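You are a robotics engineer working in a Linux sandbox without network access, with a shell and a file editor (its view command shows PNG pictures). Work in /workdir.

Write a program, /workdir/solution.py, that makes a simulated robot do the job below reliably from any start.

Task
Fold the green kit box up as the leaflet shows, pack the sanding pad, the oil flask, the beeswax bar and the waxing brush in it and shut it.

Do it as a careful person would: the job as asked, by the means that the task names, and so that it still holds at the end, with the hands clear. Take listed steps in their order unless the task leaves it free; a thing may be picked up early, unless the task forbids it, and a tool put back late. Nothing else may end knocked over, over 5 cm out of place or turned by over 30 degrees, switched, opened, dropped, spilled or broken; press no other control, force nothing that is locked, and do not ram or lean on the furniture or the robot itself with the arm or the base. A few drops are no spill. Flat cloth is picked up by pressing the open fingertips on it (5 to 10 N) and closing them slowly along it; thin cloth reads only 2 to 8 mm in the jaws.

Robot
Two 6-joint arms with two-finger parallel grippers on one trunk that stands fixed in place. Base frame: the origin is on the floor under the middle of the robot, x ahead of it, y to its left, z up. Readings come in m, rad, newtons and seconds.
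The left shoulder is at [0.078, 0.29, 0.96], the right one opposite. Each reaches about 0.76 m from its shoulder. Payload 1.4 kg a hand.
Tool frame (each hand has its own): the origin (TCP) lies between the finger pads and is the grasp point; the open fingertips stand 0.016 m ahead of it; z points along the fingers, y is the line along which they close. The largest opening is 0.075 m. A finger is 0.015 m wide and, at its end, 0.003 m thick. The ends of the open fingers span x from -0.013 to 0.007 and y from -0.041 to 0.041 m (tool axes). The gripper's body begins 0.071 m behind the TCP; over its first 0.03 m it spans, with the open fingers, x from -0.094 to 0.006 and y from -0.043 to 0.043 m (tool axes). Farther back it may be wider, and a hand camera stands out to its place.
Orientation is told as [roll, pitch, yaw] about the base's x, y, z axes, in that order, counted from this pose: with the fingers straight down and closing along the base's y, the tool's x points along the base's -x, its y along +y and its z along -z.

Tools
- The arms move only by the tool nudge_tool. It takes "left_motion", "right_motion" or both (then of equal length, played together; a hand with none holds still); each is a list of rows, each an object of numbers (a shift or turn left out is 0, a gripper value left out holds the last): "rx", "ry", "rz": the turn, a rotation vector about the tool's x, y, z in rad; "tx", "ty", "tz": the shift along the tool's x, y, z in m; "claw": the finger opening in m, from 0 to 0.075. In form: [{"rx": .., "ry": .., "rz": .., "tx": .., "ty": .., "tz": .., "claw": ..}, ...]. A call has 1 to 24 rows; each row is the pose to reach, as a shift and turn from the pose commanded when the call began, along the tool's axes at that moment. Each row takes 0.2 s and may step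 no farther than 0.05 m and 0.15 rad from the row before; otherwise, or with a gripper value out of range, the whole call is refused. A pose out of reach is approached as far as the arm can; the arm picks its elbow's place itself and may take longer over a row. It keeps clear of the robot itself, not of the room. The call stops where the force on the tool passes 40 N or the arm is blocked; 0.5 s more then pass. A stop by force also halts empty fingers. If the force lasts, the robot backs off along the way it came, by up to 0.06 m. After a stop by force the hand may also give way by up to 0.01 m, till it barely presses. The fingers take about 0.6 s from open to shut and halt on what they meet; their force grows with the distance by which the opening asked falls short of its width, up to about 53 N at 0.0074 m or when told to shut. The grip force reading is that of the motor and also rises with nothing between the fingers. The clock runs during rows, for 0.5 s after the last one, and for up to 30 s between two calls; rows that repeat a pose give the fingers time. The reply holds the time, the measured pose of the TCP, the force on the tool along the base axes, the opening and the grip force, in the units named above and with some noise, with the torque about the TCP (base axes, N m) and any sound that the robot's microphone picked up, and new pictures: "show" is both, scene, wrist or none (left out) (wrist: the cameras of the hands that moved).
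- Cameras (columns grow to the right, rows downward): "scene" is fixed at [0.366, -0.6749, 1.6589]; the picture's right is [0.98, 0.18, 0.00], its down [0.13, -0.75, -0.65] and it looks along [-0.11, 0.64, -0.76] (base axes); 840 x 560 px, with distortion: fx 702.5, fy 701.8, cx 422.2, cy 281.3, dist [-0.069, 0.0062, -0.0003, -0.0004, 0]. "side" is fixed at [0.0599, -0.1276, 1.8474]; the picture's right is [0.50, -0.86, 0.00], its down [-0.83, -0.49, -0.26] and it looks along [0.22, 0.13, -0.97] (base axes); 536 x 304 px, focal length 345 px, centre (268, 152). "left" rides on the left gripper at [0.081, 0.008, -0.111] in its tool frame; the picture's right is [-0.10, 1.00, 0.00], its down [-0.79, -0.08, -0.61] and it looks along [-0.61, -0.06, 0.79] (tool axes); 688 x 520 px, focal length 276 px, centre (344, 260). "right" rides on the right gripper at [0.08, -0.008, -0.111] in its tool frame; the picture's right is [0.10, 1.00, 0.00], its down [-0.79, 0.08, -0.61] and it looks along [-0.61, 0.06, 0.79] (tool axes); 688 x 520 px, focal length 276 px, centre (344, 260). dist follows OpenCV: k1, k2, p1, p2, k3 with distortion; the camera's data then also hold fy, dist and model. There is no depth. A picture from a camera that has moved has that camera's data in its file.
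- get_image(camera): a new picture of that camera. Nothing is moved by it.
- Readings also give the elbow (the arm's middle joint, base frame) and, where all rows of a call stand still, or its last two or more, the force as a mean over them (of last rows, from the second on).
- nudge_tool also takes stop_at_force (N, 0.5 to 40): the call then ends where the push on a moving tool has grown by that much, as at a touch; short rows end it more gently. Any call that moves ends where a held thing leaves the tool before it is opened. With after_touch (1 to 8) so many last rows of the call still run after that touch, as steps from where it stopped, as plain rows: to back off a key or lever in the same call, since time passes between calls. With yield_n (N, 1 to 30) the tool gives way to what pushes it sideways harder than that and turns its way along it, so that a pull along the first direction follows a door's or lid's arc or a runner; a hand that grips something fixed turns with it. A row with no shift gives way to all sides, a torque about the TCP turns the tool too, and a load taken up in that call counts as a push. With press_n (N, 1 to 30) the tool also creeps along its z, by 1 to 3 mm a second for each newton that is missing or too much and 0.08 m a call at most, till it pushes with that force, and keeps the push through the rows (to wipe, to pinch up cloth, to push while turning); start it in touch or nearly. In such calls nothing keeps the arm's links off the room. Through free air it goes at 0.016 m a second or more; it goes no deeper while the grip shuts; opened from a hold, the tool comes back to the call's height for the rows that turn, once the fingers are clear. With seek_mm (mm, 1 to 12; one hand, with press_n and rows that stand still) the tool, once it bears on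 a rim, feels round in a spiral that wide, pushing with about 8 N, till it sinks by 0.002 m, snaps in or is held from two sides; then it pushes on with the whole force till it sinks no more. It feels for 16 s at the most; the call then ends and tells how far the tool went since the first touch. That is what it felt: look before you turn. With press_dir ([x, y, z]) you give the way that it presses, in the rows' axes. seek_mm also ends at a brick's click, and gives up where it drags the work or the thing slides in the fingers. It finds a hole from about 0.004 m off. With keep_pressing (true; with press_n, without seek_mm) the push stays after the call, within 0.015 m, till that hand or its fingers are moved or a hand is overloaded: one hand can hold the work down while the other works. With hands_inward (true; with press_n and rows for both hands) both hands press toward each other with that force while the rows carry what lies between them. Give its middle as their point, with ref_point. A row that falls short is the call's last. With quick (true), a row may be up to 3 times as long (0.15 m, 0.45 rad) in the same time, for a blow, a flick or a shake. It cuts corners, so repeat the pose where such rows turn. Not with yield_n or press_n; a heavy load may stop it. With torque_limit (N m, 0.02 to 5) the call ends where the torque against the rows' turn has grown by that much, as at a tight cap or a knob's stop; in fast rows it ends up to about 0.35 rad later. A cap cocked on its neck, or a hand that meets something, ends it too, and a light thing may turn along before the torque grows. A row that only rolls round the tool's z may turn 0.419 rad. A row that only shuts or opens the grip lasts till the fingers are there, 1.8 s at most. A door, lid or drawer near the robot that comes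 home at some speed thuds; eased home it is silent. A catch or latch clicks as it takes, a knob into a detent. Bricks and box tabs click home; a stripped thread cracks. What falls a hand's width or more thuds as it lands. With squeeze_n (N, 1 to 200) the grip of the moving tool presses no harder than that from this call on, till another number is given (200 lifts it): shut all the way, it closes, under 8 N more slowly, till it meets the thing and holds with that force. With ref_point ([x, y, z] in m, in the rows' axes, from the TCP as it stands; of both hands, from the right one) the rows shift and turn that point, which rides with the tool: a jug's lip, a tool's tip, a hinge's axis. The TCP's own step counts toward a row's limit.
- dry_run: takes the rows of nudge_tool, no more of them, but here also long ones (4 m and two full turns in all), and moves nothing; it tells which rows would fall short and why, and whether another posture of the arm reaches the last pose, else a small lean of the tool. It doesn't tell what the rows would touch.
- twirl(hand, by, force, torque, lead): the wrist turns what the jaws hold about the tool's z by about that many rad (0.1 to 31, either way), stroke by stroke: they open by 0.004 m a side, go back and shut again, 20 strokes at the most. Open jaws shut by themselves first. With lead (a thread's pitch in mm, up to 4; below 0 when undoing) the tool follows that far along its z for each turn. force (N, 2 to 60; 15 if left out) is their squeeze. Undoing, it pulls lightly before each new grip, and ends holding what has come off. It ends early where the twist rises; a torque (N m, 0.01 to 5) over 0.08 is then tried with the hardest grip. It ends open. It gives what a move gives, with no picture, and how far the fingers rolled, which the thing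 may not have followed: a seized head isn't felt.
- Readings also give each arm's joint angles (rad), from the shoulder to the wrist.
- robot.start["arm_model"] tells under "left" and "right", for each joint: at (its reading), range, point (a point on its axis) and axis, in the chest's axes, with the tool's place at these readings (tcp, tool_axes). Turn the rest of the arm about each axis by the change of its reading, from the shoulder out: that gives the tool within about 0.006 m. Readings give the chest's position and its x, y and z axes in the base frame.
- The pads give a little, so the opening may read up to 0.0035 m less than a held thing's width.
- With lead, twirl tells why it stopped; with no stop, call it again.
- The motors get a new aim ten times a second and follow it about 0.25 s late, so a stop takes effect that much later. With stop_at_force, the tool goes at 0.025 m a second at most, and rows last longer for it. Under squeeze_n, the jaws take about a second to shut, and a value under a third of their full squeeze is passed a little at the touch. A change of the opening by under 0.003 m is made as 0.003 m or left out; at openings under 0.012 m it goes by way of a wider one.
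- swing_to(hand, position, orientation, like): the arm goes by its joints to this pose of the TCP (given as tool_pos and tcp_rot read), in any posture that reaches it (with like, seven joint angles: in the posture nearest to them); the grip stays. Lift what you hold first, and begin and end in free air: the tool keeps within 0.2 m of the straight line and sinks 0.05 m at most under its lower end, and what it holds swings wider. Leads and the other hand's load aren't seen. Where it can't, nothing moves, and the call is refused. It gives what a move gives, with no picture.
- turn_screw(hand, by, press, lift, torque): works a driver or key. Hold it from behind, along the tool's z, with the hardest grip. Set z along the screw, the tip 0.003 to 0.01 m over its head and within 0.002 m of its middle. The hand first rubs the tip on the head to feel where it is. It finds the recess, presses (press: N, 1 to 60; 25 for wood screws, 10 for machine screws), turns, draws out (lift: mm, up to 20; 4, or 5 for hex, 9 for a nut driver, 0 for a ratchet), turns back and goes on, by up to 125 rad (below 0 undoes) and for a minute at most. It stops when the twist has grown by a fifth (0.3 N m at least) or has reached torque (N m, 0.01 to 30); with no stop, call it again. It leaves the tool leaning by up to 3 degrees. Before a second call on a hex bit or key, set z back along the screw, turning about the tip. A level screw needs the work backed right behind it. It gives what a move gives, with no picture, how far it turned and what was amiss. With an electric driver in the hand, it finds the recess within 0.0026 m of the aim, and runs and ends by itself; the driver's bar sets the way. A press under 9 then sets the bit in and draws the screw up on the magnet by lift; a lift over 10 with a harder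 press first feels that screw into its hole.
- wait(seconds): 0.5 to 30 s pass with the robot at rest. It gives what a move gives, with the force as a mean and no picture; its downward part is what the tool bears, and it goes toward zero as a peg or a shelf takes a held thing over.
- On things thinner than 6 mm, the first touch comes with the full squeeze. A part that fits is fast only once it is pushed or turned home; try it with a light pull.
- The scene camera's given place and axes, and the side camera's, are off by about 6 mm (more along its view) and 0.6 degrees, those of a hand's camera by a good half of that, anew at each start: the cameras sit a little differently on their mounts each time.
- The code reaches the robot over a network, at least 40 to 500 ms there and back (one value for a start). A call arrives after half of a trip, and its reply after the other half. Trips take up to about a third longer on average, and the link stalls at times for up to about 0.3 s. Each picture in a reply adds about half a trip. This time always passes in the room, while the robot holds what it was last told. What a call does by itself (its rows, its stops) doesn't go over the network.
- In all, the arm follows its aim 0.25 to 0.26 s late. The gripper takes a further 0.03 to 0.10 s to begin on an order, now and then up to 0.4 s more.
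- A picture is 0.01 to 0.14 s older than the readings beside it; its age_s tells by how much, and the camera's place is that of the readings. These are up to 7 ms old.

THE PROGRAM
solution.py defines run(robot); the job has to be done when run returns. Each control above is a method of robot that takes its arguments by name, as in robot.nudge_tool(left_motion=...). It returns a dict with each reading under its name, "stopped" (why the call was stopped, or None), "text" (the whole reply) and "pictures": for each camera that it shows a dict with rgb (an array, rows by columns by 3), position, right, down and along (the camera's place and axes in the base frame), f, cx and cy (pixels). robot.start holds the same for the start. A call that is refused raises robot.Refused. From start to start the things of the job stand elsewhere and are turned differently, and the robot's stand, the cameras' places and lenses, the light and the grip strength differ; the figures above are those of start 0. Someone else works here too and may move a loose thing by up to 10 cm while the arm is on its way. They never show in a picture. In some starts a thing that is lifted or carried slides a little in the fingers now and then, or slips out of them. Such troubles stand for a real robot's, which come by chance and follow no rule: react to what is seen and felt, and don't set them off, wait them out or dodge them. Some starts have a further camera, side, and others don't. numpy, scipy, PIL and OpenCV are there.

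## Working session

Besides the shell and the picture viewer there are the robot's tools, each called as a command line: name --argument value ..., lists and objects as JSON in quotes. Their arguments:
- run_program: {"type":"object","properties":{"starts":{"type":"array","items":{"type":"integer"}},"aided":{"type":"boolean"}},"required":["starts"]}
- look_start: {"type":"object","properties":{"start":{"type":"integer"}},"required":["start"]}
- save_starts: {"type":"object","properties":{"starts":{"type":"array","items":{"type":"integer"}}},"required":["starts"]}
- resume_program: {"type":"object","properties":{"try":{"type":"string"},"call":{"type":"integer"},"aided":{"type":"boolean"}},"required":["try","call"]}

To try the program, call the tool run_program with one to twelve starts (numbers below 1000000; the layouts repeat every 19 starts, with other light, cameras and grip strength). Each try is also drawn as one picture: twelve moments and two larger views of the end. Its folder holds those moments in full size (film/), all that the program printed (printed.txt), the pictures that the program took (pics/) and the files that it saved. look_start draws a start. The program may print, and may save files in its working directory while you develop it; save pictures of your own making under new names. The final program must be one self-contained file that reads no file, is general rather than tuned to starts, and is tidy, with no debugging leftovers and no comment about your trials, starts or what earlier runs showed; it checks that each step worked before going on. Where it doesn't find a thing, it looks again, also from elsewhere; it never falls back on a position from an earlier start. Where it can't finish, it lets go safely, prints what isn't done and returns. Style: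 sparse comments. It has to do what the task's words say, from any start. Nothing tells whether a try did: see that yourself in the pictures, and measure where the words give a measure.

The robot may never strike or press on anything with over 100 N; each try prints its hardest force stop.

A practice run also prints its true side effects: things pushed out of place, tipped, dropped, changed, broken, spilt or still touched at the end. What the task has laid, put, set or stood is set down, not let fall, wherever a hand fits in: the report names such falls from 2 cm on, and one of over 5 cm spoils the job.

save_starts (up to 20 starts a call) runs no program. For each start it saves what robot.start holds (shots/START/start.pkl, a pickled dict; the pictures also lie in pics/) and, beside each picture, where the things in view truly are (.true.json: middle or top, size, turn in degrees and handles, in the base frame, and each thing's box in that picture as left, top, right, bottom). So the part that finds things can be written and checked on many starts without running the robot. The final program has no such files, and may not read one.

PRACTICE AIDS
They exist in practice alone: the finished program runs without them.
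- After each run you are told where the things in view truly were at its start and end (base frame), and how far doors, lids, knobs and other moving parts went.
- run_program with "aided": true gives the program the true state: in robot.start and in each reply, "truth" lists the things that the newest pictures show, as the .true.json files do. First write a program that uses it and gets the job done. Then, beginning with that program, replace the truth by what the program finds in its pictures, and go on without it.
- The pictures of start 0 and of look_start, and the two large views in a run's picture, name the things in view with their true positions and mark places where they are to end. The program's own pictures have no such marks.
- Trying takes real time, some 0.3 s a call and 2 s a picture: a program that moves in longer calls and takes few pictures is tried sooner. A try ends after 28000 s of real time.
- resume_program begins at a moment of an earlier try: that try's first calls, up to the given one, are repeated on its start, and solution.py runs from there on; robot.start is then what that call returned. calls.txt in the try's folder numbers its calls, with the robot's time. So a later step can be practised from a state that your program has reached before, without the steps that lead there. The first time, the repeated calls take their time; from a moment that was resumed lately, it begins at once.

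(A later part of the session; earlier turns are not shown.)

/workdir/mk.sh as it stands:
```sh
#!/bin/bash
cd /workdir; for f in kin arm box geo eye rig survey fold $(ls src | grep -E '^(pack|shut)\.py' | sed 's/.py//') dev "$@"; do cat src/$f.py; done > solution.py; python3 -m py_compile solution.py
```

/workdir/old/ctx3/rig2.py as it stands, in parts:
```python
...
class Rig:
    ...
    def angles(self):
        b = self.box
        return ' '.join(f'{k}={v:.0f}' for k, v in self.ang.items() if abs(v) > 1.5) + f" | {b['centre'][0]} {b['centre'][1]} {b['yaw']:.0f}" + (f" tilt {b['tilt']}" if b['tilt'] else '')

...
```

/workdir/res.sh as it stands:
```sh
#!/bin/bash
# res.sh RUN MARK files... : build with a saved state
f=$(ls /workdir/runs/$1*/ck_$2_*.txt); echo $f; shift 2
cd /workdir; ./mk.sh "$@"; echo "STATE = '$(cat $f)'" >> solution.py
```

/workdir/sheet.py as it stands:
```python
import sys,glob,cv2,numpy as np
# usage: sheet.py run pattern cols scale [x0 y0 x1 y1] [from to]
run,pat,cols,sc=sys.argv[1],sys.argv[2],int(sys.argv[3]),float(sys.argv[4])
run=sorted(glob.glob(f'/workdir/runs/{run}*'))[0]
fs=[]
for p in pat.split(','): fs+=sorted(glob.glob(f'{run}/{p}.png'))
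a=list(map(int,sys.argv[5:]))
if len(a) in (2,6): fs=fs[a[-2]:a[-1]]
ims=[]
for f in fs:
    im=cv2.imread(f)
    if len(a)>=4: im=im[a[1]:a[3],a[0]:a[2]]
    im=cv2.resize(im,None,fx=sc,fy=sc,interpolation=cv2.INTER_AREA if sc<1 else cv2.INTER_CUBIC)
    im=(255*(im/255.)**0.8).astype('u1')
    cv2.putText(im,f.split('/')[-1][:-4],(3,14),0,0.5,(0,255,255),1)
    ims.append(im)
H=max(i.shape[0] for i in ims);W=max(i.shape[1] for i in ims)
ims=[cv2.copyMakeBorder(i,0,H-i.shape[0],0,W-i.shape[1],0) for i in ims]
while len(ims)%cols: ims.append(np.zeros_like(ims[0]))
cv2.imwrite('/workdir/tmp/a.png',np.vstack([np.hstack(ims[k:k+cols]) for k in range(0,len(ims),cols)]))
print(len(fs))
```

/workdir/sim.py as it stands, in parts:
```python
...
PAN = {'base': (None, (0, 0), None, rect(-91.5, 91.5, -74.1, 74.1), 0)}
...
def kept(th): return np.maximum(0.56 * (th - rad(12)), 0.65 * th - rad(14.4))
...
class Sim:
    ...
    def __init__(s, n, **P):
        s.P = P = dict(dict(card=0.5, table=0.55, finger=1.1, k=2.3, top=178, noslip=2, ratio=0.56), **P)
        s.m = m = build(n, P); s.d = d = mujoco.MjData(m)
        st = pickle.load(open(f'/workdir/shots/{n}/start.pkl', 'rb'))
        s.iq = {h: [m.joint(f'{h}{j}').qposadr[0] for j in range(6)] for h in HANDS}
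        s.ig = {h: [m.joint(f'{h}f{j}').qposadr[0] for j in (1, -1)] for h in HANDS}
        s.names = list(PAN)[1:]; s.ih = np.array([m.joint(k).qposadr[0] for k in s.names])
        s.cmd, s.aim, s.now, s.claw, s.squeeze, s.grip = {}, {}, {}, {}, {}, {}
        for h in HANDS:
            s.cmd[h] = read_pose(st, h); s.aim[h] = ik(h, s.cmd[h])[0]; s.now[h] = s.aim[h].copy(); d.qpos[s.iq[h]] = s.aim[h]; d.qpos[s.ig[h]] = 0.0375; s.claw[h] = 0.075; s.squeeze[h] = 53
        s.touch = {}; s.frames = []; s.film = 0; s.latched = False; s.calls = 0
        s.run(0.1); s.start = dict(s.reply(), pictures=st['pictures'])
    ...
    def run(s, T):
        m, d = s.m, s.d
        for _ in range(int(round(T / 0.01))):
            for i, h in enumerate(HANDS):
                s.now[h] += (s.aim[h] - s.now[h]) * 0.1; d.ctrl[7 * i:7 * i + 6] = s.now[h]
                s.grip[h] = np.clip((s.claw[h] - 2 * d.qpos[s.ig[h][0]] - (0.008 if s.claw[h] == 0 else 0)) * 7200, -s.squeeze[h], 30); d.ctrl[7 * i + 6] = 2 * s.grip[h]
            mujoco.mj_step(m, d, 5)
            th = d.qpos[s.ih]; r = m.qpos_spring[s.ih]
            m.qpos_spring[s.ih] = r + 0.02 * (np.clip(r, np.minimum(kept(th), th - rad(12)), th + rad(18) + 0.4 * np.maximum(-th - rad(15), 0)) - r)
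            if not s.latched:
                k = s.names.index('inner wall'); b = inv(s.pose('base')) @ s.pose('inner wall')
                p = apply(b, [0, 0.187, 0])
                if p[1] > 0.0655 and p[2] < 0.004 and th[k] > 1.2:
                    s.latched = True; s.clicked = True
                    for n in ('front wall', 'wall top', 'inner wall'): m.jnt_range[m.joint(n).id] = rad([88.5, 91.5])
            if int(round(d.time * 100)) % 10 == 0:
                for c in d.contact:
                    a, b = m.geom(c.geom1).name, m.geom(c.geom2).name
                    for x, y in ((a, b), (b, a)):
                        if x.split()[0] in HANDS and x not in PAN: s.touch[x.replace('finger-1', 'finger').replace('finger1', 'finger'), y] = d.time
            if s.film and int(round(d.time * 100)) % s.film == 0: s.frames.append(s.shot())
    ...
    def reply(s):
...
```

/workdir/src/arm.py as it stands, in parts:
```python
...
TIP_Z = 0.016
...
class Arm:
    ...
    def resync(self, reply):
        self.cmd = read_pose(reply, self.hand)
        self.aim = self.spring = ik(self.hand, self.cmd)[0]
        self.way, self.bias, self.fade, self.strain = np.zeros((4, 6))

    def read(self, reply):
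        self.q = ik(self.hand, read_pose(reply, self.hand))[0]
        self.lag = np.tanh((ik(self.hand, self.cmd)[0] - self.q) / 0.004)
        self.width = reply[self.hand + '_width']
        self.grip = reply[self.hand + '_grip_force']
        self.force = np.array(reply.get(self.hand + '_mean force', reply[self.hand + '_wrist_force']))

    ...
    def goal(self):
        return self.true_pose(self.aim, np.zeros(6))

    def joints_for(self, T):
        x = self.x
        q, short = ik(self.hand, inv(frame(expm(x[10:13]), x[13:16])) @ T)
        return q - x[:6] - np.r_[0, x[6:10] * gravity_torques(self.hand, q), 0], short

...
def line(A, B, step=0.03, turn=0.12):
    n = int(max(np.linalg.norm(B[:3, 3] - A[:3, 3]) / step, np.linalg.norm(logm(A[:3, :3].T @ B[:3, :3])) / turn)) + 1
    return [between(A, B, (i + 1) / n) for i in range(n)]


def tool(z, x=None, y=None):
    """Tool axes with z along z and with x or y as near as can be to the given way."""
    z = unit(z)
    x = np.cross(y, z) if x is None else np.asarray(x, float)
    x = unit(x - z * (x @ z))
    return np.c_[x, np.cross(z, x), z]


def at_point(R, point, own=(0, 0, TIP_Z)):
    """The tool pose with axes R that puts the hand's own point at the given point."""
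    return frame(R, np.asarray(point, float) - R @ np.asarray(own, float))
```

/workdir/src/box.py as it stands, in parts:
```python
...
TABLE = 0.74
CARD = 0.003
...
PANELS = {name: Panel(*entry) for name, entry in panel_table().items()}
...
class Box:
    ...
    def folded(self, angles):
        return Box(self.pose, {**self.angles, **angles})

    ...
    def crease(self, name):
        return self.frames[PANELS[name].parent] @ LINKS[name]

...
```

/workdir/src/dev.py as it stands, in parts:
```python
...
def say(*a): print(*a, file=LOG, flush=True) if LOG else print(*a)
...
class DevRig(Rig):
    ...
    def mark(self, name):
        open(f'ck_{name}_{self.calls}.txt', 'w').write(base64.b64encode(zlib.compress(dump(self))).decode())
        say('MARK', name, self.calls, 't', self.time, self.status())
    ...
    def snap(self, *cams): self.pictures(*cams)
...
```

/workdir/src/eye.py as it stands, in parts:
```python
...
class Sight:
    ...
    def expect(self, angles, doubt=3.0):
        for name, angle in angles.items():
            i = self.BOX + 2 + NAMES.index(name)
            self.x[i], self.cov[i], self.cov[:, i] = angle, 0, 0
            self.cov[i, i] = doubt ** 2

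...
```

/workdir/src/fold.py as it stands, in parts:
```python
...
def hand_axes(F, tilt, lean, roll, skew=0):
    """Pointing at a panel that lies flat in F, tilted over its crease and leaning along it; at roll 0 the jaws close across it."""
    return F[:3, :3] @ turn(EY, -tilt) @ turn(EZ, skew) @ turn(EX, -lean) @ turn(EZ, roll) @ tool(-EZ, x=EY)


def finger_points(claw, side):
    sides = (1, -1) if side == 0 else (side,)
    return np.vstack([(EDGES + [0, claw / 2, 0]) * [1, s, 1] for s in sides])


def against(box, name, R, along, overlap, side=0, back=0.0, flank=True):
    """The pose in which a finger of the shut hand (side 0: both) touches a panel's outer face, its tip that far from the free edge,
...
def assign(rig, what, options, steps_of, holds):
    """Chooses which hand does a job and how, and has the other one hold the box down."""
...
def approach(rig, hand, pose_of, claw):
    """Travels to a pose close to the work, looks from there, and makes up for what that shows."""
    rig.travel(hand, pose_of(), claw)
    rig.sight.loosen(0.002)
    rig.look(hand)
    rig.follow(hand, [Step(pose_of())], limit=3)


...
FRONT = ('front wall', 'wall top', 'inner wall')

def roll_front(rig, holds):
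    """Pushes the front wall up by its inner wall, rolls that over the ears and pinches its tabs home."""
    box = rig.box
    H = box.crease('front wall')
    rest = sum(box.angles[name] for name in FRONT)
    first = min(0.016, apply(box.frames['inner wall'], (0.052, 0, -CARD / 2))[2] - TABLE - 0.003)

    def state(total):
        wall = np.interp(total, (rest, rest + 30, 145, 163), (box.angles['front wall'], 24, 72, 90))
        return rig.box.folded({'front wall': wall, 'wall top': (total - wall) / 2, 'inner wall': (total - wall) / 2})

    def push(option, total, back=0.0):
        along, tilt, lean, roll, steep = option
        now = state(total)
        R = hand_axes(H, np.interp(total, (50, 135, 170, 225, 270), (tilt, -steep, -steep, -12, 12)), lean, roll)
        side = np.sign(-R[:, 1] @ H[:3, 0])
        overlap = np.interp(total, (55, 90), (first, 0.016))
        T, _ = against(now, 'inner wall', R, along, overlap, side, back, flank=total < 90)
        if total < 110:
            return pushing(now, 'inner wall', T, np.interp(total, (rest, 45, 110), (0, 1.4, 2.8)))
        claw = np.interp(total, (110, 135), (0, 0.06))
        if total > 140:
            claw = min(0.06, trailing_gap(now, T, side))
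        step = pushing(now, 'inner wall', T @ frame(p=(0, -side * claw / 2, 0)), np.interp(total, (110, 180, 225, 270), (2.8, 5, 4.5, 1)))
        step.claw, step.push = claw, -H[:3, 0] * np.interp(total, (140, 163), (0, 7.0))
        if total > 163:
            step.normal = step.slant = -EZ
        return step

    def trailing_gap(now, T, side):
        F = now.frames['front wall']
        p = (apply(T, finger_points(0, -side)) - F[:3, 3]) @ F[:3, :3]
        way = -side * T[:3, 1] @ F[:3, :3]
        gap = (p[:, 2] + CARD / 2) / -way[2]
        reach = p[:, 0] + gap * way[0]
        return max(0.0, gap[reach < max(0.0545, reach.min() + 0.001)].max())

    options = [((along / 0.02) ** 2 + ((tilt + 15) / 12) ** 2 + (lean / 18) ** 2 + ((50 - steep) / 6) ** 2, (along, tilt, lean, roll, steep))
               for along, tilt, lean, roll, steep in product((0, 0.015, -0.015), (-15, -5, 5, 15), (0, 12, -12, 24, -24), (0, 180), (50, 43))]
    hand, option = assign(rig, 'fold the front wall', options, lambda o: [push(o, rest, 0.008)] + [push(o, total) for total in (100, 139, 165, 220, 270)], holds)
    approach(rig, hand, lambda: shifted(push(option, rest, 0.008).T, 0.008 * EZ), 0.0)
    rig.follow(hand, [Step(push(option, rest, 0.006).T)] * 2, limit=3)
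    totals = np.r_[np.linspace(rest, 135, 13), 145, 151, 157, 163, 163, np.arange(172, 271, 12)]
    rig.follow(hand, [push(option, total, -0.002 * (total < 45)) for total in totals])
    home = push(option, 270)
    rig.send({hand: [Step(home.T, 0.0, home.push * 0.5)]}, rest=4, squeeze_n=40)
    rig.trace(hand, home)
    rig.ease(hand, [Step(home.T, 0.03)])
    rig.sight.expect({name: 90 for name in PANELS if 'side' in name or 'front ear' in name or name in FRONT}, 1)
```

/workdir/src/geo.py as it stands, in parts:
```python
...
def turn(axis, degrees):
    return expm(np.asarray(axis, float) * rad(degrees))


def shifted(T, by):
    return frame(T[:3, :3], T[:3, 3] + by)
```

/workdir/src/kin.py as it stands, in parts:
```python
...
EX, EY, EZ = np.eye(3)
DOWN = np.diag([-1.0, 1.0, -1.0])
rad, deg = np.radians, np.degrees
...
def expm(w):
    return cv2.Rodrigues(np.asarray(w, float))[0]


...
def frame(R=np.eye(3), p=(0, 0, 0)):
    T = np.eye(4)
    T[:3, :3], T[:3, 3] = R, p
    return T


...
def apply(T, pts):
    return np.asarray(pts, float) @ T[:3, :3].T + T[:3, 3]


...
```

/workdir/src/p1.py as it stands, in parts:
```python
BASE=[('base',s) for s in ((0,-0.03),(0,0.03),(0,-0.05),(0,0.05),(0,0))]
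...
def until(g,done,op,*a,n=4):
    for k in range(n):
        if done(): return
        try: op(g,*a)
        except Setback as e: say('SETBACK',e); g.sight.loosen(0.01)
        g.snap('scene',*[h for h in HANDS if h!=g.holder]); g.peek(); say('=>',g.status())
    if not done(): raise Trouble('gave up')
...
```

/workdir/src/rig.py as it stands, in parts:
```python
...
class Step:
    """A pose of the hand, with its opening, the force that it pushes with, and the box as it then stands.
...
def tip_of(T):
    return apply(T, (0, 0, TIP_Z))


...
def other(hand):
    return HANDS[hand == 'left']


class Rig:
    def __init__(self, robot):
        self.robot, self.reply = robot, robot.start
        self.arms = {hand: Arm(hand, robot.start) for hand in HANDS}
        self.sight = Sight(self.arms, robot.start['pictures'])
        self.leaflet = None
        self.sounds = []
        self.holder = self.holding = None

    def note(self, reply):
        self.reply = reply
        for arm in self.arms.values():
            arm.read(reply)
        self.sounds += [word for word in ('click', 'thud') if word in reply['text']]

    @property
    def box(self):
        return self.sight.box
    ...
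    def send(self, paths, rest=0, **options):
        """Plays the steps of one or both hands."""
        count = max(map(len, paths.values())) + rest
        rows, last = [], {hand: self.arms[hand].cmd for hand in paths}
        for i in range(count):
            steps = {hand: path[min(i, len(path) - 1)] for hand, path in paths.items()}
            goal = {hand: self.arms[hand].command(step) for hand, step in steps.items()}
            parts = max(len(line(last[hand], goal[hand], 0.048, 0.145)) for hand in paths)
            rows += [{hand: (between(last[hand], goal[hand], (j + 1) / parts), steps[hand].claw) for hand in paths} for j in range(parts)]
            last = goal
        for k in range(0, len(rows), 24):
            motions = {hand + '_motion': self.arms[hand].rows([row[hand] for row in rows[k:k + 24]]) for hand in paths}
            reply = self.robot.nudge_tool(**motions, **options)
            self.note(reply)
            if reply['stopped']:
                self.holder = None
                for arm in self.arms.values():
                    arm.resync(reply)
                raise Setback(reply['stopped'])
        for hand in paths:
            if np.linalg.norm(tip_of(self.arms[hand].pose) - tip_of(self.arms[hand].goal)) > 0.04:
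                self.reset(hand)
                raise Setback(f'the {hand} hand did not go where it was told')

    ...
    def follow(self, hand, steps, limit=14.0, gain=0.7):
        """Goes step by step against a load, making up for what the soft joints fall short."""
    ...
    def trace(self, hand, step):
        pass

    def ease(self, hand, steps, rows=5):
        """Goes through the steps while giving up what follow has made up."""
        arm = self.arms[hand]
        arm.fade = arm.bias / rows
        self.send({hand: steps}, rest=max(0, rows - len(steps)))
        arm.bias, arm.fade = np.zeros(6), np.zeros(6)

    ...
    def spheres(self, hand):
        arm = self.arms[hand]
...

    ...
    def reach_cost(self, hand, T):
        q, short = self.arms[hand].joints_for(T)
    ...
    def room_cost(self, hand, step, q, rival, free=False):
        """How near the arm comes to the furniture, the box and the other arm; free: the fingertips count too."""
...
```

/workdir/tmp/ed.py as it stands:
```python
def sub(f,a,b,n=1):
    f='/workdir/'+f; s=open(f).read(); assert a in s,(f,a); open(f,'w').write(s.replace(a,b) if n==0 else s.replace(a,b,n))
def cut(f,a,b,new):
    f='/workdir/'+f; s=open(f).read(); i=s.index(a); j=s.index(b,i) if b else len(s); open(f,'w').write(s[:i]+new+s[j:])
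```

```bash
cd /workdir; cat > tmp/e.py <<'EOF'
from ed import *
cut('src/fold.py','def roll_front',None,'''def roll_front(rig, holds):
    """Pushes the front wall up by its inner wall, rolls that over the ears and pinches its tabs home."""
    box = rig.box
    H = box.crease('front wall')
    rest = sum(box.angles[name] for name in FRONT)
    first = min(0.012, apply(box.frames['inner wall'], (0.052, 0, -CARD / 2))[2] - TABLE - 0.003)

    def state(total):
        wall = np.interp(total, (rest, 72, 144, 160, 200), (box.angles['front wall'], 14, 82, 88, 90))
        top = np.interp(total - wall, (rest - box.angles['front wall'], 58, 120, 180), (box.angles['wall top'], 12, 50, 90))
        return rig.box.folded({'front wall': wall, 'wall top': top, 'inner wall': total - wall - top})

    def push(option, total, back=0.0):
        along, tilt, lean, roll, steep = option
        now = state(total)
        R = hand_axes(H, np.interp(total, (50, 135, 185, 225, 270), (tilt, -steep, -steep, -8, 8)), lean, roll)
        side = np.sign(-R[:, 1] @ H[:3, 0])
        T, _ = against(now, 'inner wall', R, along, np.interp(total, (55, 90), (first, 0.012)), side, back, flank=total < 90)
        claw = np.interp(total, (100, 135), (0, 0.058))
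        if total > 140:
            claw = min(0.058, trailing_gap(now, T, side) + np.interp(total, (175, 200), (0.005, 0)))
        force = -now.frames['front wall'][:3, 0] * np.interp(total, (rest, 45, 200, 270), (0, 5.5, 5.5, 1))
        return Step(T @ frame(p=(0, -side * claw / 2, 0)), claw, force, (0, side * claw / 2, TIP_Z), now)

    def trailing_gap(now, T, side):
        F = now.frames['front wall']
        p = (apply(T, finger_points(0, -side)) - F[:3, 3]) @ F[:3, :3]
        way = -side * T[:3, 1] @ F[:3, :3]
        gap = (p[:, 2] + CARD / 2) / -way[2]
        reach = p[:, 0] + gap * way[0]
        return max(0.0, gap[reach < max(0.0545, reach.min() + 0.001)].max())

    options = [((along / 0.02) ** 2 + ((tilt + 15) / 12) ** 2 + (lean / 18) ** 2 + ((28 - steep) / 8) ** 2, (along, tilt, lean, roll, steep))
               for along, tilt, lean, roll, steep in product((0, 0.015, -0.015), (-15, -5, 5, 15), (0, 12, -12, 24, -24), (0, 180), (28, 20))]
    hand, option = assign(rig, 'fold the front wall', options, lambda o: [push(o, rest, 0.008)] + [push(o, total) for total in (100, 139, 180, 220, 270)], holds)
    approach(rig, hand, lambda: shifted(push(option, rest, 0.008).T, 0.008 * EZ), 0.0)
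    rig.follow(hand, [Step(push(option, rest, 0.006).T)] * 2, limit=3)
    totals = np.r_[np.linspace(rest, 144, 15), np.arange(153, 271, 9)]
    rig.follow(hand, [push(option, total, -0.002 * (total < 45)) for total in totals], limit=6)
    home = push(option, 270)
    rig.snap(hand, other(hand))
    rig.send({hand: [Step(home.T, 0.0)]}, rest=4, squeeze_n=40)
    rig.trace(hand, home)
    rig.snap(hand, other(hand))
    rig.ease(hand, [Step(home.T, 0.03)])
    rig.sight.expect({name: 90 for name in PANELS if 'side' in name or 'front ear' in name or name in FRONT}, 1)
''')
sub('src/rig.py','''                self.holder = None
                for arm in self.arms.values():
                    arm.resync(reply)
                raise''','''                for arm in self.arms.values():
                    arm.resync(reply)
                if 'left the tool' in reply['stopped'] and not self.carrying:
                    return self.send({**({self.holder: [self.holding]} if self.holder else {}), **{hand: path[-1:] for hand, path in paths.items()}}, 1, **options)
                self.holder = None
                raise''')
sub('src/rig.py','''class Rig:
''','''class Rig:
    carrying = None

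''')
sub('sim.py','''            m.qpos_spring[s.ih] = r + 0.02 *''','''            s.most = np.maximum(s.most, th); m.jnt_stiffness[s.jh] = s.My / np.maximum(rad(12), s.most - kept(s.most))
            m.qpos_spring[s.ih] = r + 0.05 *''')
sub('sim.py','''        s.cmd, s.aim,''','''        s.jh = [m.joint(k).id for k in s.names]; s.most = np.zeros(len(s.jh)); s.My = np.array([PAN[k][4] for k in s.names]) / 1000 * P['My']
        s.cmd, s.aim,''')
sub('sim.py','finger=1.1, k=2.3','finger=0.8, My=1.3, k=6')
EOF
cd tmp; python3 e.py; cd ..; ./res.sh 022_start15 peeled p1; cat > src/p2.py <<'EOF'
def play(g):
    until(g,lambda: g.box.angles['inner wall']>85, roll_front,BASE,n=1)
    g.mark('tray')
EOF
./res.sh 022_start15 peeled p1 p2
```

```text
/workdir/runs/022_start15/ck_peeled_285.txt
/workdir/runs/022_start15/ck_peeled_285.txt
```

resume_program --try "022_start15" --call 285 --aided true

```text
start 15: the program ran to its end; ended at 518 s after 42 calls; force stops 0; side effects: care box is still touched; care box inner is still touched; picture: runs/023_start15/film.png
truly, at the start (base frame, m): green kit box middle [0.437, 0.067, 0.741], turned 166.0 degrees; sanding pad middle [0.413, -0.312, 0.749], turned 79.0 degrees; green kit box inside top [0.437, 0.066, 0.743], turned 166.0 degrees; oil flask middle [0.683, -0.333, 0.749], turned 162.0 degrees; beeswax bar middle [0.541, -0.334, 0.749], turned 72.0 degrees; waxing brush middle [0.314, -0.339, 0.749], turned -85.0 degrees; green kit box right back ear middle [0.298, -0.001, 0.741], turned to 0.0 degrees (shut 90.0, open 0.0); green kit box right lid wing middle [0.285, -0.1, 0.741], turned to 0.0 degrees (shut 90.0, open 0.0); green kit box right side middle [0.322, 0.096, 0.741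], turned to 0.0 degrees (shut 90.0, open 0.0); green kit box lid flap middle [0.368, -0.211, 0.741], turned to 0.0 degrees (shut 90.0, open 0.0); green kit box back wall middle [0.413, -0.031, 0.741], turned to -0.0 degrees (shut 90.0, open 0.0); green kit box lid middle [0.39, -0.123, 0.741], turned to -0.0 degrees (shut 90.0, open 0.0); green kit box right front ear middle [0.347, 0.193, 0.741], turned to -0.0 degrees (shut 90.0, open 0.0); green kit box left lid wing middle [0.493, -0.152, 0.741], turned to 0.0 degrees (shut 90.0, open 0.0); green kit box left back ear middle [0.527, -0.058, 0.741], turned to 0.0 degrees (shut 90.0, open 0.0); green kit box front wall middle [0.461, 0.165, 0.741], turned to -0.0 degrees (shut 90.0, open 0.0)
truly, at the end (base frame, m): green kit box middle [0.442, 0.067, 0.741], turned 165.0 degrees; sanding pad middle [0.413, -0.312, 0.749], turned 79.0 degrees; green kit box inside top [0.441, 0.065, 0.743], turned 165.0 degrees; oil flask middle [0.683, -0.333, 0.749], turned 162.0 degrees; beeswax bar middle [0.541, -0.334, 0.749], turned 72.0 degrees; waxing brush middle [0.314, -0.339, 0.749], turned -85.0 degrees; green kit box inner wall middle [0.457, 0.125, 0.776], turned to 113.2 degrees (shut 90.0, open 0.0); green kit box front wall middle [0.461, 0.139, 0.768], turned to 89.2 degrees (shut 90.0, open 0.0); green kit box wall top middle [0.46, 0.137, 0.797], turned to 43.7 degrees (shut 90.0, open 0.0); green kit box back wall middle [0.417, -0.031, 0.742], turned to 0.3 degrees (shut 90.0, open 0.0); green kit box left front ear middle [0.521, 0.12, 0.769], turned to 89.5 degrees (shut 90.0, open 0.0); green kit box right front ear middle [0.398, 0.152, 0.769], turned to 89.5 degrees (shut 90.0, open 0.0); green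 kit box right side middle [0.352, 0.09, 0.768], turned to 87.4 degrees (shut 90.0, open 0.0); green kit box left side middle [0.532, 0.044, 0.768], turned to 87.4 degrees (shut 90.0, open 0.0); green kit box left back ear middle [0.507, -0.053, 0.768], turned to -0.0 degrees (shut 90.0, open 0.0); green kit box right back ear middle [0.323, -0.005, 0.768], turned to -8.4 degrees (shut 90.0, open 0.0)
truly, parts that move: green kit box right back ear turns from 90 (shut) to 0 (open) degrees: 0 at the start, -21.5 to 0.1 on the way, -8.4 at the end; green kit box right lid wing turns from 90 (shut) to 0 (open) degrees: 0 at the start, 0 to 0 on the way, 0 at the end; green kit box right side turns from 90 (shut) to 0 (open) degrees: 0 at the start, 0 to 144.7 on the way, 87.4 at the end; green kit box lid flap turns from 90 (shut) to 0 (open) degrees: 0 at the start, 0 to 0 on the way, 0 at the end; green kit box back wall turns from 90 (shut) to 0 (open) degrees: -0 at the start, -0 to 0.3 on the way, 0.3 at the end; green kit box lid turns from 90 (shut) to 0 (open) degrees: -0 at the start, -0.3 to -0 on the way, -0.3 at the end; green kit box right front ear turns from 90 (shut) to 0 (open) degrees: -0 at the start, -21.5 to 156.5 on the way, 89.5 at the end; green kit box left lid wing turns from 90 (shut) to 0 (open) degrees: 0 at the start, 0 to 0 on the way, 0 at the end
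```

```bash
cd /workdir; cut -c1-170 runs/023_start15/log.txt; ls runs/023_start15/pics; python3 sheet.py 023 'pics/*' 3 0.7
```

```text
   holder right tip err [-10.8  -6.3  -4.1] load [  1.2   2.  -23.1] F [-0.3 -2.4 23.7]
l fold the front wall ((0, -15, 0, 0, 28), None) cost -2.7 reach 0.1 {'box': -4}
  287 look left 0.99 [-0.6 -0.4 -1.6] iw=15 ls=77 lfe=82 rs=76 rfe=87 rbe=-8 | 0.441 0.067 166  TRUE iw=15 ls=78 lfe=82 rs=76 rfe=87 rbe=-8 | 0.442 0.067 166
   288 l  err [-7.8  2.9 -5.7] load [ 1.2 -0.8  2.2] w 0/-1 g 41 iw=15 ls=78 lfe=82 rs=76 rfe=87 rbe=-8 | 0.442 0.067 166
   289 l  err [-3.4  3.8 -1. ] load [ 1.2 -1.   2.5] w 0/-1 g 41 iw=15 ls=78 lfe=82 rs=76 rfe=87 rbe=-8 | 0.442 0.067 166
   290 l  err [ 0.  -0.8 -1.3] load [ 0.9 -0.6  3.4] w 0/-1 g 41 iw=15 ls=78 lfe=82 rs=76 rfe=87 rbe=-8 | 0.442 0.067 166
   291 l  err [-0.3  4.  -2.5] load [ 0.7 -1.1  3.5] w 0/0 g 41 iw=14 ls=78 lfe=82 rs=76 rfe=87 rbe=-8 | 0.442 0.067 166
   292 l fw:2 wt:1 iw:20 err [-0.7  1.3  0.6] load [ 0.9 -2.9  3.3] w 0/0 g 41 fw=2 wt=3 iw=21 ls=78 lfe=82 rs=76 rfe=87 rbe=-8 | 0.442 0.067 166
   293 l fw:5 wt:3 iw:25 err [-0.1 -1.   2. ] load [ 1.  -4.4  3.2] w 0/0 g 41 fw=4 wt=7 iw=28 ls=78 lfe=82 rs=76 rfe=87 rbe=-8 | 0.442 0.067 166
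   294 l fw:7 wt:5 iw:30 err [-0.4 -3.7  0.7] load [ 1.7 -5.5  2.8] w 0/0 g 41 fw=4 wt=11 iw=36 ls=78 lfe=82 rs=76 rfe=87 rbe=-8 | 0.442 0.067 166
   295 l fw:9 wt:7 iw:35 err [-0.5 -4.9 -0.2] load [ 1.6 -5.2  3.1] w 0/0 g 41 fw=7 wt=12 iw=38 ls=78 lfe=82 rs=76 rfe=87 rbe=-8 | 0.442 0.067 166
   296 l fw:11 wt:10 iw:40 err [-0.3 -3.9 -1.9] load [ 2.  -4.6  3.6] w 0/0 g 41 fw=9 wt=13 iw=42 ls=78 lfe=82 rs=76 rfe=87 rbe=-8 | 0.442 0.067 166
   297 l fw:14 wt:12 iw:45 err [-0.1 -3.5 -1.2] load [ 1.8 -3.9  4. ] w 0/0 g 41 fw=12 wt=14 iw=48 ls=78 lfe=82 rs=76 rfe=87 rbe=-8 | 0.442 0.067 166
   298 l fw:21 wt:12 iw:46 err [-0.4 -1.4 -5.3] load [ 2.  -3.3  4.7] w 0/0 g 41 fw=16 wt=14 iw=53 ls=78 lfe=82 rs=76 rfe=87 rbe=-8 | 0.442 0.067 166
   299 l fw:30 wt:13 iw:46 err [-0.2  0.7 -5.4] load [ 1.9 -2.9  4.9] w 0/0 g 41 fw=24 wt=14 iw=53 ls=78 lfe=82 rs=76 rfe=87 rbe=-8 | 0.442 0.067 166
   300 l fw:38 wt:13 iw:47 err [-0.8  2.2 -6.3] load [ 2.  -2.8  4.8] w 0/0 g 41 fw=32 wt=14 iw=54 ls=78 lfe=82 rs=76 rfe=87 rbe=-8 | 0.442 0.067 166
   301 l fw:47 wt:13 iw:47 err [-0.3  0.8 -4.5] load [ 1.6 -2.1  3.7] w 12/12 g 0 fw=44 wt=12 iw=54 ls=78 lfe=82 rs=76 rfe=87 rbe=-8 | 0.442 0.067 166
   302 l fw:56 wt:14 iw:47 err [-0.5  4.  -4.6] load [ 1.2 -2.   2.8] w 27/27 g 0 fw=52 wt=12 iw=54 ls=78 lfe=82 rs=76 rfe=87 rbe=-8 | 0.442 0.067 166
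   303 l fw:65 wt:14 iw:47 err [-0.3  1.7 -2.7] load [ 1.3 -1.2  1.9] w 42/42 g 0 fw=64 wt=11 iw=52 ls=78 lfe=82 rs=76 rfe=87 rbe=-8 | 0.442 0.067 166
   304 l fw:73 wt:14 iw:47 err [-0.4  2.  -2.8] load [ 1.  -0.6  0.9] w 58/58 g 0 fw=73 wt=11 iw=53 ls=77 lfe=85 rs=76 rfe=87 rbe=-8 | 0.442 0.067 166
   305 l fw:82 wt:14 iw:48 err [-0.4  1.5 -5.9] load [0.4 0.2 0.6] w 46/45 g 0 fw=82 wt=12 iw=56 ls=76 lfe=87 rs=76 rfe=87 rbe=-8 | 0.442 0.067 166
   306 l fw:85 wt:18 iw:50 err [-0.6  0.4 -2.4] load [0.5 0.5 1.6] w 49/49 g 1 fw=88 wt=11 iw=54 ls=76 lfe=89 rs=76 rfe=89 rbe=-8 | 0.442 0.067 166
   307 l fw:88 wt:22 iw:52 err [-0.7  3.2  1.9] load [ 0.8 -0.   0.1] w 52/52 g 0 fw=91 wt=10 iw=56 ls=76 lfe=92 rs=76 rfe=92 rbe=-8 | 0.442 0.067 166
   308 l fw:89 wt:27 iw:55 err [-0.7  3.9  4.3] load [ 1.2 -0.9 -1.3] w 55/54 g 1 fw=91 wt=10 iw=62 ls=77 lfe=92 rs=77 rfe=92 rbe=-8 | 0.442 0.067 166
   309 l fw:89 wt:32 iw:59 err [-0.7  3.6  5.4] load [ 1.6 -1.9 -3.3] w 55/55 g 0 fw=91 wt=10 iw=71 ls=77 lfe=92 rs=77 rfe=92 rbe=-8 | 0.442 0.067 166
   310 l fw:89 wt:37 iw:62 err [-0.8  3.5  4.9] load [ 1.5 -3.  -6.7] w 52/53 g 0 fw=91 wt=9 iw=82 ls=78 lfe=92 rs=78 rfe=92 rbe=-8 | 0.442 0.067 166
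   311 l fw:90 wt:43 iw:65 err [-0.4  3.1  8.2] load [ 2.  -3.7 -8.7] w 48/48 g 0 fw=91 wt=10 iw=86 ls=79 lfe=92 rs=79 rfe=92 rbe=-8 | 0.442 0.067 166
   312 l fw:90 wt:48 iw:69 err [-0.7  1.3 10.6] load [  2.2  -4.2 -11.7] w 45/45 g 0 fw=91 wt=10 iw=91 ls=79 lfe=92 rs=79 rfe=92 rbe=-8 | 0.442 0.067 166
   313 l fw:90 wt:54 iw:72 err [-1.  -0.3 11.6] load [  2.1  -3.4 -11.8] w 42/41 g 0 fw=91 wt=12 iw=97 ls=80 lfe=92 rs=80 rfe=92 rbe=-8 | 0.442 0.067 166
   314 l fw:90 wt:60 iw:75 err [-0.6 -1.2 13.3] load [  2.   -2.4 -14. ] w 39/37 g 14 fw=91 wt=11 iw=103 ls=81 lfe=91 rs=81 rfe=91 rbe=-8 | 0.442 0.067 166
   315 l fw:90 wt:66 iw:78 err [-0.7 -1.1 14.4] load [  2.2  -1.7 -13. ] w 36/33 g 18 fw=90 wt=13 iw=109 ls=82 lfe=90 rs=82 rfe=90 rbe=-8 | 0.442 0.067 166
   316 l fw:90 wt:72 iw:81 err [-0.7 -0.7 16.8] load [  2.3  -1.1 -14.5] w 31/28 g 29 fw=90 wt=14 iw=115 ls=83 lfe=90 rs=83 rfe=90 rbe=-8 | 0.442 0.067 166
   317 l fw:90 wt:78 iw:84 err [-0.4 -2.  18.5] load [  2.1  -0.1 -14.5] w 26/23 g 27 fw=90 wt=18 iw=118 ls=84 lfe=90 rs=84 rfe=90 rbe=-8 | 0.442 0.067 166
   318 l fw:90 wt:84 iw:87 err [-0.1 -3.4 20.3] load [  2.3   0.9 -14.8] w 22/20 g 26 fw=90 wt=25 iw=120 ls=85 lfe=91 rs=85 rfe=91 rbe=-8 | 0.442 0.067 166
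   319 l fw:90 wt:90 iw:90 err [-0.4 -4.8 20.2] load [  2.    1.3 -14.1] w 17/16 g 15 fw=90 wt=36 iw=124 ls=87 lfe=90 rs=87 rfe=90 rbe=-8 | 0.442 0.067 165
   322 l fw:90 wt:90 iw:90 err [-0.1 -1.2 17.5] load [  1.9   0.8 -12.2] w 11/16 g 28 fw=91 wt=53 iw=124 ls=87 lfe=90 rs=87 rfe=90 rbe=-8 | 0.442 0.067 165
=> fw=89 wt=44 iw=113 ls=87 lfe=90 rs=87 rfe=90 rbe=-8 | 0.442 0.067 165
MARK tray 327 t 517.4 fw=89 wt=44 iw=113 ls=87 lfe=90 rs=87 rfe=90 rbe=-8 | 0.442 0.067 165
END 327 517.4 fw=89 wt=44 iw=113 ls=87 lfe=90 rs=87 rfe=90 rbe=-8 | 0.442 0.067 165
323_left.json
323_left.png
326_left.json
326_left.png
360_left.json
360_left.png
361_right.json
361_right.png
363_left.json
363_left.png
364_right.json
364_right.png
366_scene.json
366_scene.png
367_left.json
367_left.png
8
```

View /workdir/tmp/a.png

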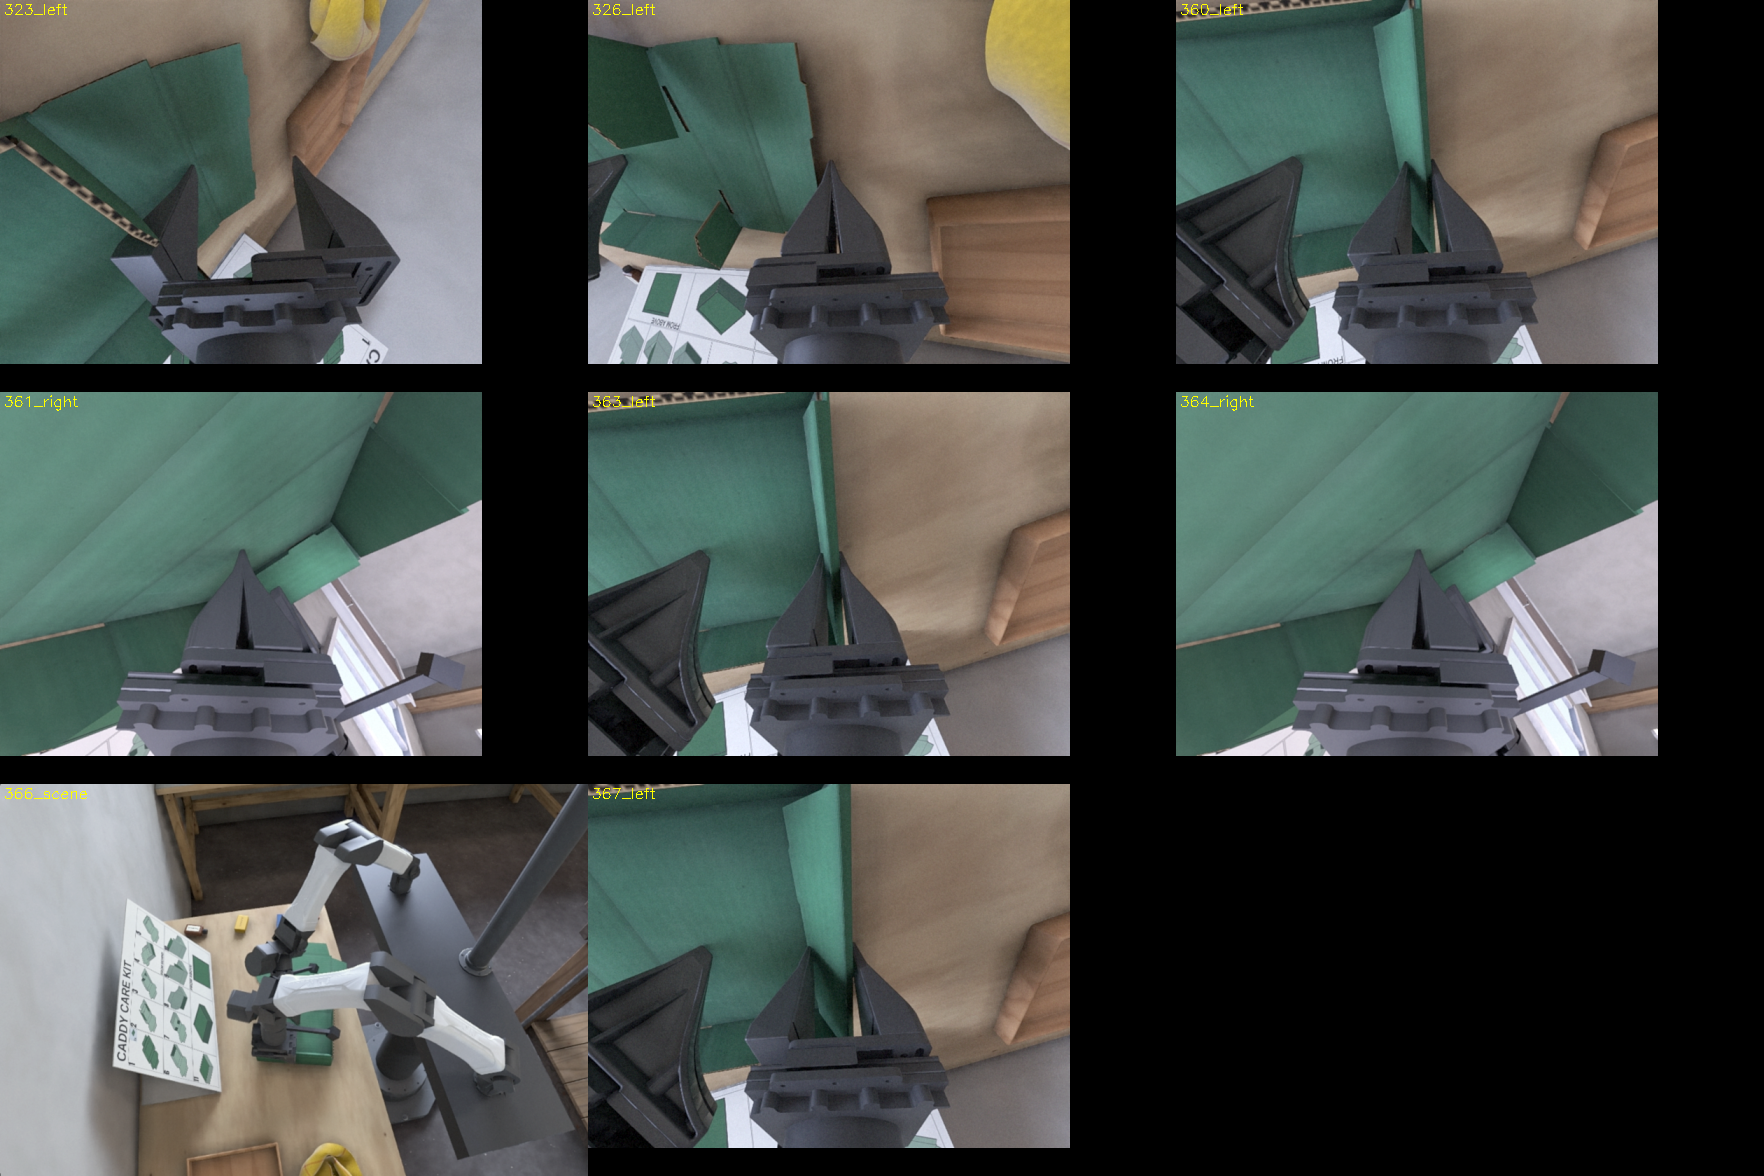

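```bash
cd /workdir; cat > tmp/e.py <<'EOF'
from ed import *
cut('src/fold.py','''    home = push(option, 270)''',None,'''    rig.sight.expect({name: 90 for name in PANELS if 'side' in name or 'front ear' in name or name in FRONT}, 1)
    rig.mark('rolled')
    seat_tabs(rig, hand)


HEEL = np.array([-0.085, 0, -0.071])


def seat_tabs(rig, hand, lean=28, force=25):
    """With the double wall between the jaws, the hand leans till its heel bears on the wall's top, and presses."""
    arm, H = rig.arms[hand], rig.box.crease('front wall')
    back = -H[:3, 1] * np.sign(H[:3, 1] @ arm.goal[:3, 0])
    R = tool(-EZ, x=-back) @ turn(EY, -lean)
    T = at_point(R, apply(H, (-0.0035, 0, 0.058)) + 0.04 * back, HEEL)
    say('heel z', apply(T, HEEL)[2] - TABLE, 'tip', tip_of(T)[2] - TABLE, 'reach', rig.reach_cost(hand, T), rig.room_cost(hand, Step(T, 0.012), arm.joints_for(T)[0], rig.spheres(other(hand))), {k: round(v * 1000) for k, v in rig.tight.items()})
    rig.ease(hand, [Step(P, 0.014) for P in line(arm.pose, T, 0.01, 0.06)])
    rig.trace(hand, Step(T, point=HEEL)); rig.snap(hand, other(hand), 'scene')
    for k in range(3):
        rig.send({hand: [Step(T, 0.012, -force * part * EZ, HEEL) for part in (0.25, 0.5, 0.75, 1)[3 * (k > 0):]]}, rest=1)
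        rig.trace(hand, Step(T, point=HEEL))
        T = shifted(T, EZ * min(0, (apply(arm.pose, HEEL) - apply(T, HEEL))[2]))
    rig.snap(hand, other(hand), 'scene')
    rig.send({hand: [Step(T, 0.0, -force * EZ, HEEL)]}, rest=3)
    rig.trace(hand, Step(T, point=HEEL))
    rig.send({hand: [Step(T, 0.03, -force * part * EZ, HEEL) for part in (1, 1, 0.6, 0.3, 0)] + [Step(shifted(T, 0.01 * EZ))]})
    rig.trace(hand, Step(T, point=HEEL))
''')
EOF
cd tmp; python3 e.py; cd ..; python3 -c "
exec(open('src/kin.py').read())
R=DOWN@expm(EY*rad(-28)); print(R@[-0.085,0,-0.087])"; ./res.sh 022_start15 peeled p1 p2
```

```text
[0.03420652 0.         0.11672152]
/workdir/runs/022_start15/ck_peeled_285.txt
```

```bash
cd /workdir; sed -i 's/R = tool(-EZ, x=-back) @ turn(EY, -lean)/R = tool(-EZ, x=-back) @ turn(EY, lean)/; s/0.058)) + 0.04 \* back/0.058)) + 0.05 * back/; s/lean=28, force=25/lean=24, force=25/' src/fold.py; ./res.sh 022_start15 peeled p1 p2
```

```text
/workdir/runs/022_start15/ck_peeled_285.txt
```

resume_program --try "022_start15" --call 285 --aided true

```text
start 15: the program ran to its end; ended at 514 s after 37 calls; force stops 0; side effects: care box is still touched; care box inner is still touched; picture: runs/024_start15/film.png
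truly, at the start (base frame, m): green kit box middle [0.437, 0.067, 0.741], turned 166.0 degrees; sanding pad middle [0.413, -0.312, 0.749], turned 79.0 degrees; green kit box inside top [0.437, 0.066, 0.743], turned 166.0 degrees; oil flask middle [0.683, -0.333, 0.749], turned 162.0 degrees; beeswax bar middle [0.541, -0.334, 0.749], turned 72.0 degrees; waxing brush middle [0.314, -0.339, 0.749], turned -85.0 degrees; green kit box right back ear middle [0.298, -0.001, 0.741], turned to 0.0 degrees (shut 90.0, open 0.0); green kit box right lid wing middle [0.285, -0.1, 0.741], turned to 0.0 degrees (shut 90.0, open 0.0); green kit box right side middle [0.322, 0.096, 0.741], turned to 0.0 degrees (shut 90.0, open 0.0); green kit box lid flap middle [0.368, -0.211, 0.741], turned to 0.0 degrees (shut 90.0, open 0.0); green kit box back wall middle [0.413, -0.031, 0.741], turned to -0.0 degrees (shut 90.0, open 0.0); green kit box lid middle [0.39, -0.123, 0.741], turned to -0.0 degrees (shut 90.0, open 0.0); green kit box right front ear middle [0.347, 0.193, 0.741], turned to -0.0 degrees (shut 90.0, open 0.0); green kit box left lid wing middle [0.493, -0.152, 0.741], turned to 0.0 degrees (shut 90.0, open 0.0); green kit box left back ear middle [0.527, -0.058, 0.741], turned to 0.0 degrees (shut 90.0, open 0.0); green kit box front wall middle [0.461, 0.165, 0.741], turned to -0.0 degrees (shut 90.0, open 0.0)
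truly, at the end (base frame, m): green kit box middle [0.442, 0.067, 0.741], turned 165.0 degrees; sanding pad middle [0.413, -0.312, 0.749], turned 79.0 degrees; green kit box inside top [0.441, 0.065, 0.743], turned 165.0 degrees; oil flask middle [0.683, -0.333, 0.749], turned 162.0 degrees; beeswax bar middle [0.541, -0.334, 0.749], turned 72.0 degrees; waxing brush middle [0.314, -0.339, 0.749], turned -85.0 degrees; green kit box wall top middle [0.46, 0.136, 0.798], turned to 9.4 degrees (shut 90.0, open 0.0); green kit box inner wall middle [0.453, 0.111, 0.799], turned to 83.1 degrees (shut 90.0, open 0.0); green kit box front wall middle [0.46, 0.138, 0.768], turned to 91.5 degrees (shut 90.0, open 0.0); green kit box back wall middle [0.417, -0.031, 0.742], turned to 0.3 degrees (shut 90.0, open 0.0); green kit box left front ear middle [0.523, 0.114, 0.772], turned to 98.1 degrees (shut 90.0, open 0.0); green kit box right front ear middle [0.394, 0.147, 0.772], turned to 100.4 degrees (shut 90.0, open 0.0); green kit box right side middle [0.35, 0.091, 0.768], turned to 82.5 degrees (shut 90.0, open 0.0); green kit box left side middle [0.535, 0.043, 0.768], turned to 80.8 degrees (shut 90.0, open 0.0); green kit box left back ear middle [0.509, -0.054, 0.768], turned to -0.0 degrees (shut 90.0, open 0.0); green kit box right back ear middle [0.321, -0.005, 0.767], turned to -8.4 degrees (shut 90.0, open 0.0)
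truly, parts that move: green kit box right back ear turns from 90 (shut) to 0 (open) degrees: 0 at the start, -8.5 to 0 on the way, -8.4 at the end; green kit box right lid wing turns from 90 (shut) to 0 (open) degrees: 0 at the start, 0 to 0 on the way, 0 at the end; green kit box right side turns from 90 (shut) to 0 (open) degrees: 0 at the start, 0 to 83.3 on the way, 82.5 at the end; green kit box lid flap turns from 90 (shut) to 0 (open) degrees: 0 at the start, 0 to 0 on the way, 0 at the end; green kit box back wall turns from 90 (shut) to 0 (open) degrees: -0 at the start, -0 to 0.3 on the way, 0.3 at the end; green kit box lid turns from 90 (shut) to 0 (open) degrees: -0 at the start, -0 to -0 on the way, -0 at the end; green kit box right front ear turns from 90 (shut) to 0 (open) degrees: -0 at the start, -0 to 113.4 on the way, 100.4 at the end; green kit box left lid wing turns from 90 (shut) to 0 (open) degrees: 0 at the start, 0 to 0 on the way, 0 at the end
TROUBLE gave up
```

```bash
cd /workdir; cut -c1-220 runs/024_start15/log.txt | tail -16; python3 sheet.py 024 'pics/*' 3 0.7 2 11
```

```text
   308 l fw:89 wt:27 iw:55 err [-0.7  1.5 -1.4] load [ 0.6 -0.4 -0.3] w 55/54 g 0 fw=94 wt=14 iw=62 ls=76 lfe=108 rs=76 rfe=109 rbe=-8 | 0.442 0.067 166
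   309 l fw:89 wt:32 iw:59 err [-0.6  2.4  3.7] load [ 1.1 -1.2 -2.1] w 55/55 g 0 fw=95 wt=14 iw=64 ls=76 lfe=109 rs=76 rfe=111 rbe=-8 | 0.442 0.067 166
   310 l fw:89 wt:37 iw:62 err [-0.6  2.6  8.8] load [ 1.4 -2.6 -6.7] w 52/53 g 0 fw=95 wt=14 iw=66 ls=76 lfe=109 rs=76 rfe=112 rbe=-8 | 0.442 0.067 166
   311 l fw:90 wt:43 iw:65 err [-0.7  1.6 14.6] load [ 2.  -3.4 -9.6] w 48/48 g 0 fw=95 wt=14 iw=67 ls=76 lfe=110 rs=76 rfe=112 rbe=-8 | 0.442 0.067 166
   312 l fw:90 wt:48 iw:69 err [-0.8 -0.3 18.7] load [  2.6  -4.2 -15.3] w 45/45 g 0 fw=95 wt=15 iw=69 ls=77 lfe=111 rs=77 rfe=113 rbe=-8 | 0.442 0.067 166
   313 l fw:90 wt:54 iw:72 err [-1.3 -2.3 22.4] load [  2.5  -2.7 -17. ] w 41/41 g 0 fw=95 wt=16 iw=71 ls=78 lfe=112 rs=78 rfe=113 rbe=-8 | 0.442 0.067 166
   314 l fw:90 wt:60 iw:75 err [-1.  -3.4 27. ] load [  2.6  -1.4 -18.8] w 39/37 g 10 fw=94 wt=13 iw=77 ls=79 lfe=111 rs=79 rfe=112 rbe=-8 | 0.442 0.067 166
   315 l fw:90 wt:66 iw:78 err [-1.  -4.4 31.1] load [  2.5  -0.4 -20.7] w 36/33 g 17 fw=94 wt=11 iw=81 ls=80 lfe=110 rs=80 rfe=112 rbe=-8 | 0.442 0.067 166
   316 l fw:90 wt:72 iw:81 err [-1.  -6.2 34. ] load [  2.2   0.9 -21.8] w 34/28 g 40 fw=93 wt=8 iw=86 ls=80 lfe=110 rs=80 rfe=112 rbe=-8 | 0.442 0.067 166
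   317 l fw:90 wt:78 iw:84 err [-0.8 -8.9 35.7] load [  2.3   2.2 -22.3] w 34/23 g 57 fw=93 wt=6 iw=90 ls=81 lfe=109 rs=82 rfe=111 rbe=-8 | 0.442 0.067 165
   318 l fw:90 wt:84 iw:87 err [ -0.7 -12.4  37.6] load [  2.5   3.7 -21. ] w 34/20 g 57 fw=93 wt=6 iw=92 ls=82 lfe=109 rs=82 rfe=111 rbe=-8 | 0.442 0.067 165
  SWING left None
SETBACK the left hand did not go where it was told
=> fw=92 wt=9 iw=83 ls=81 lfe=98 rs=82 rfe=100 rbe=-8 | 0.442 0.067 165
TROUBLE gave up
END 322 513.1 fw=92 wt=9 iw=83 ls=81 lfe=98 rs=82 rfe=100 rbe=-8 | 0.442 0.067 165
2
```

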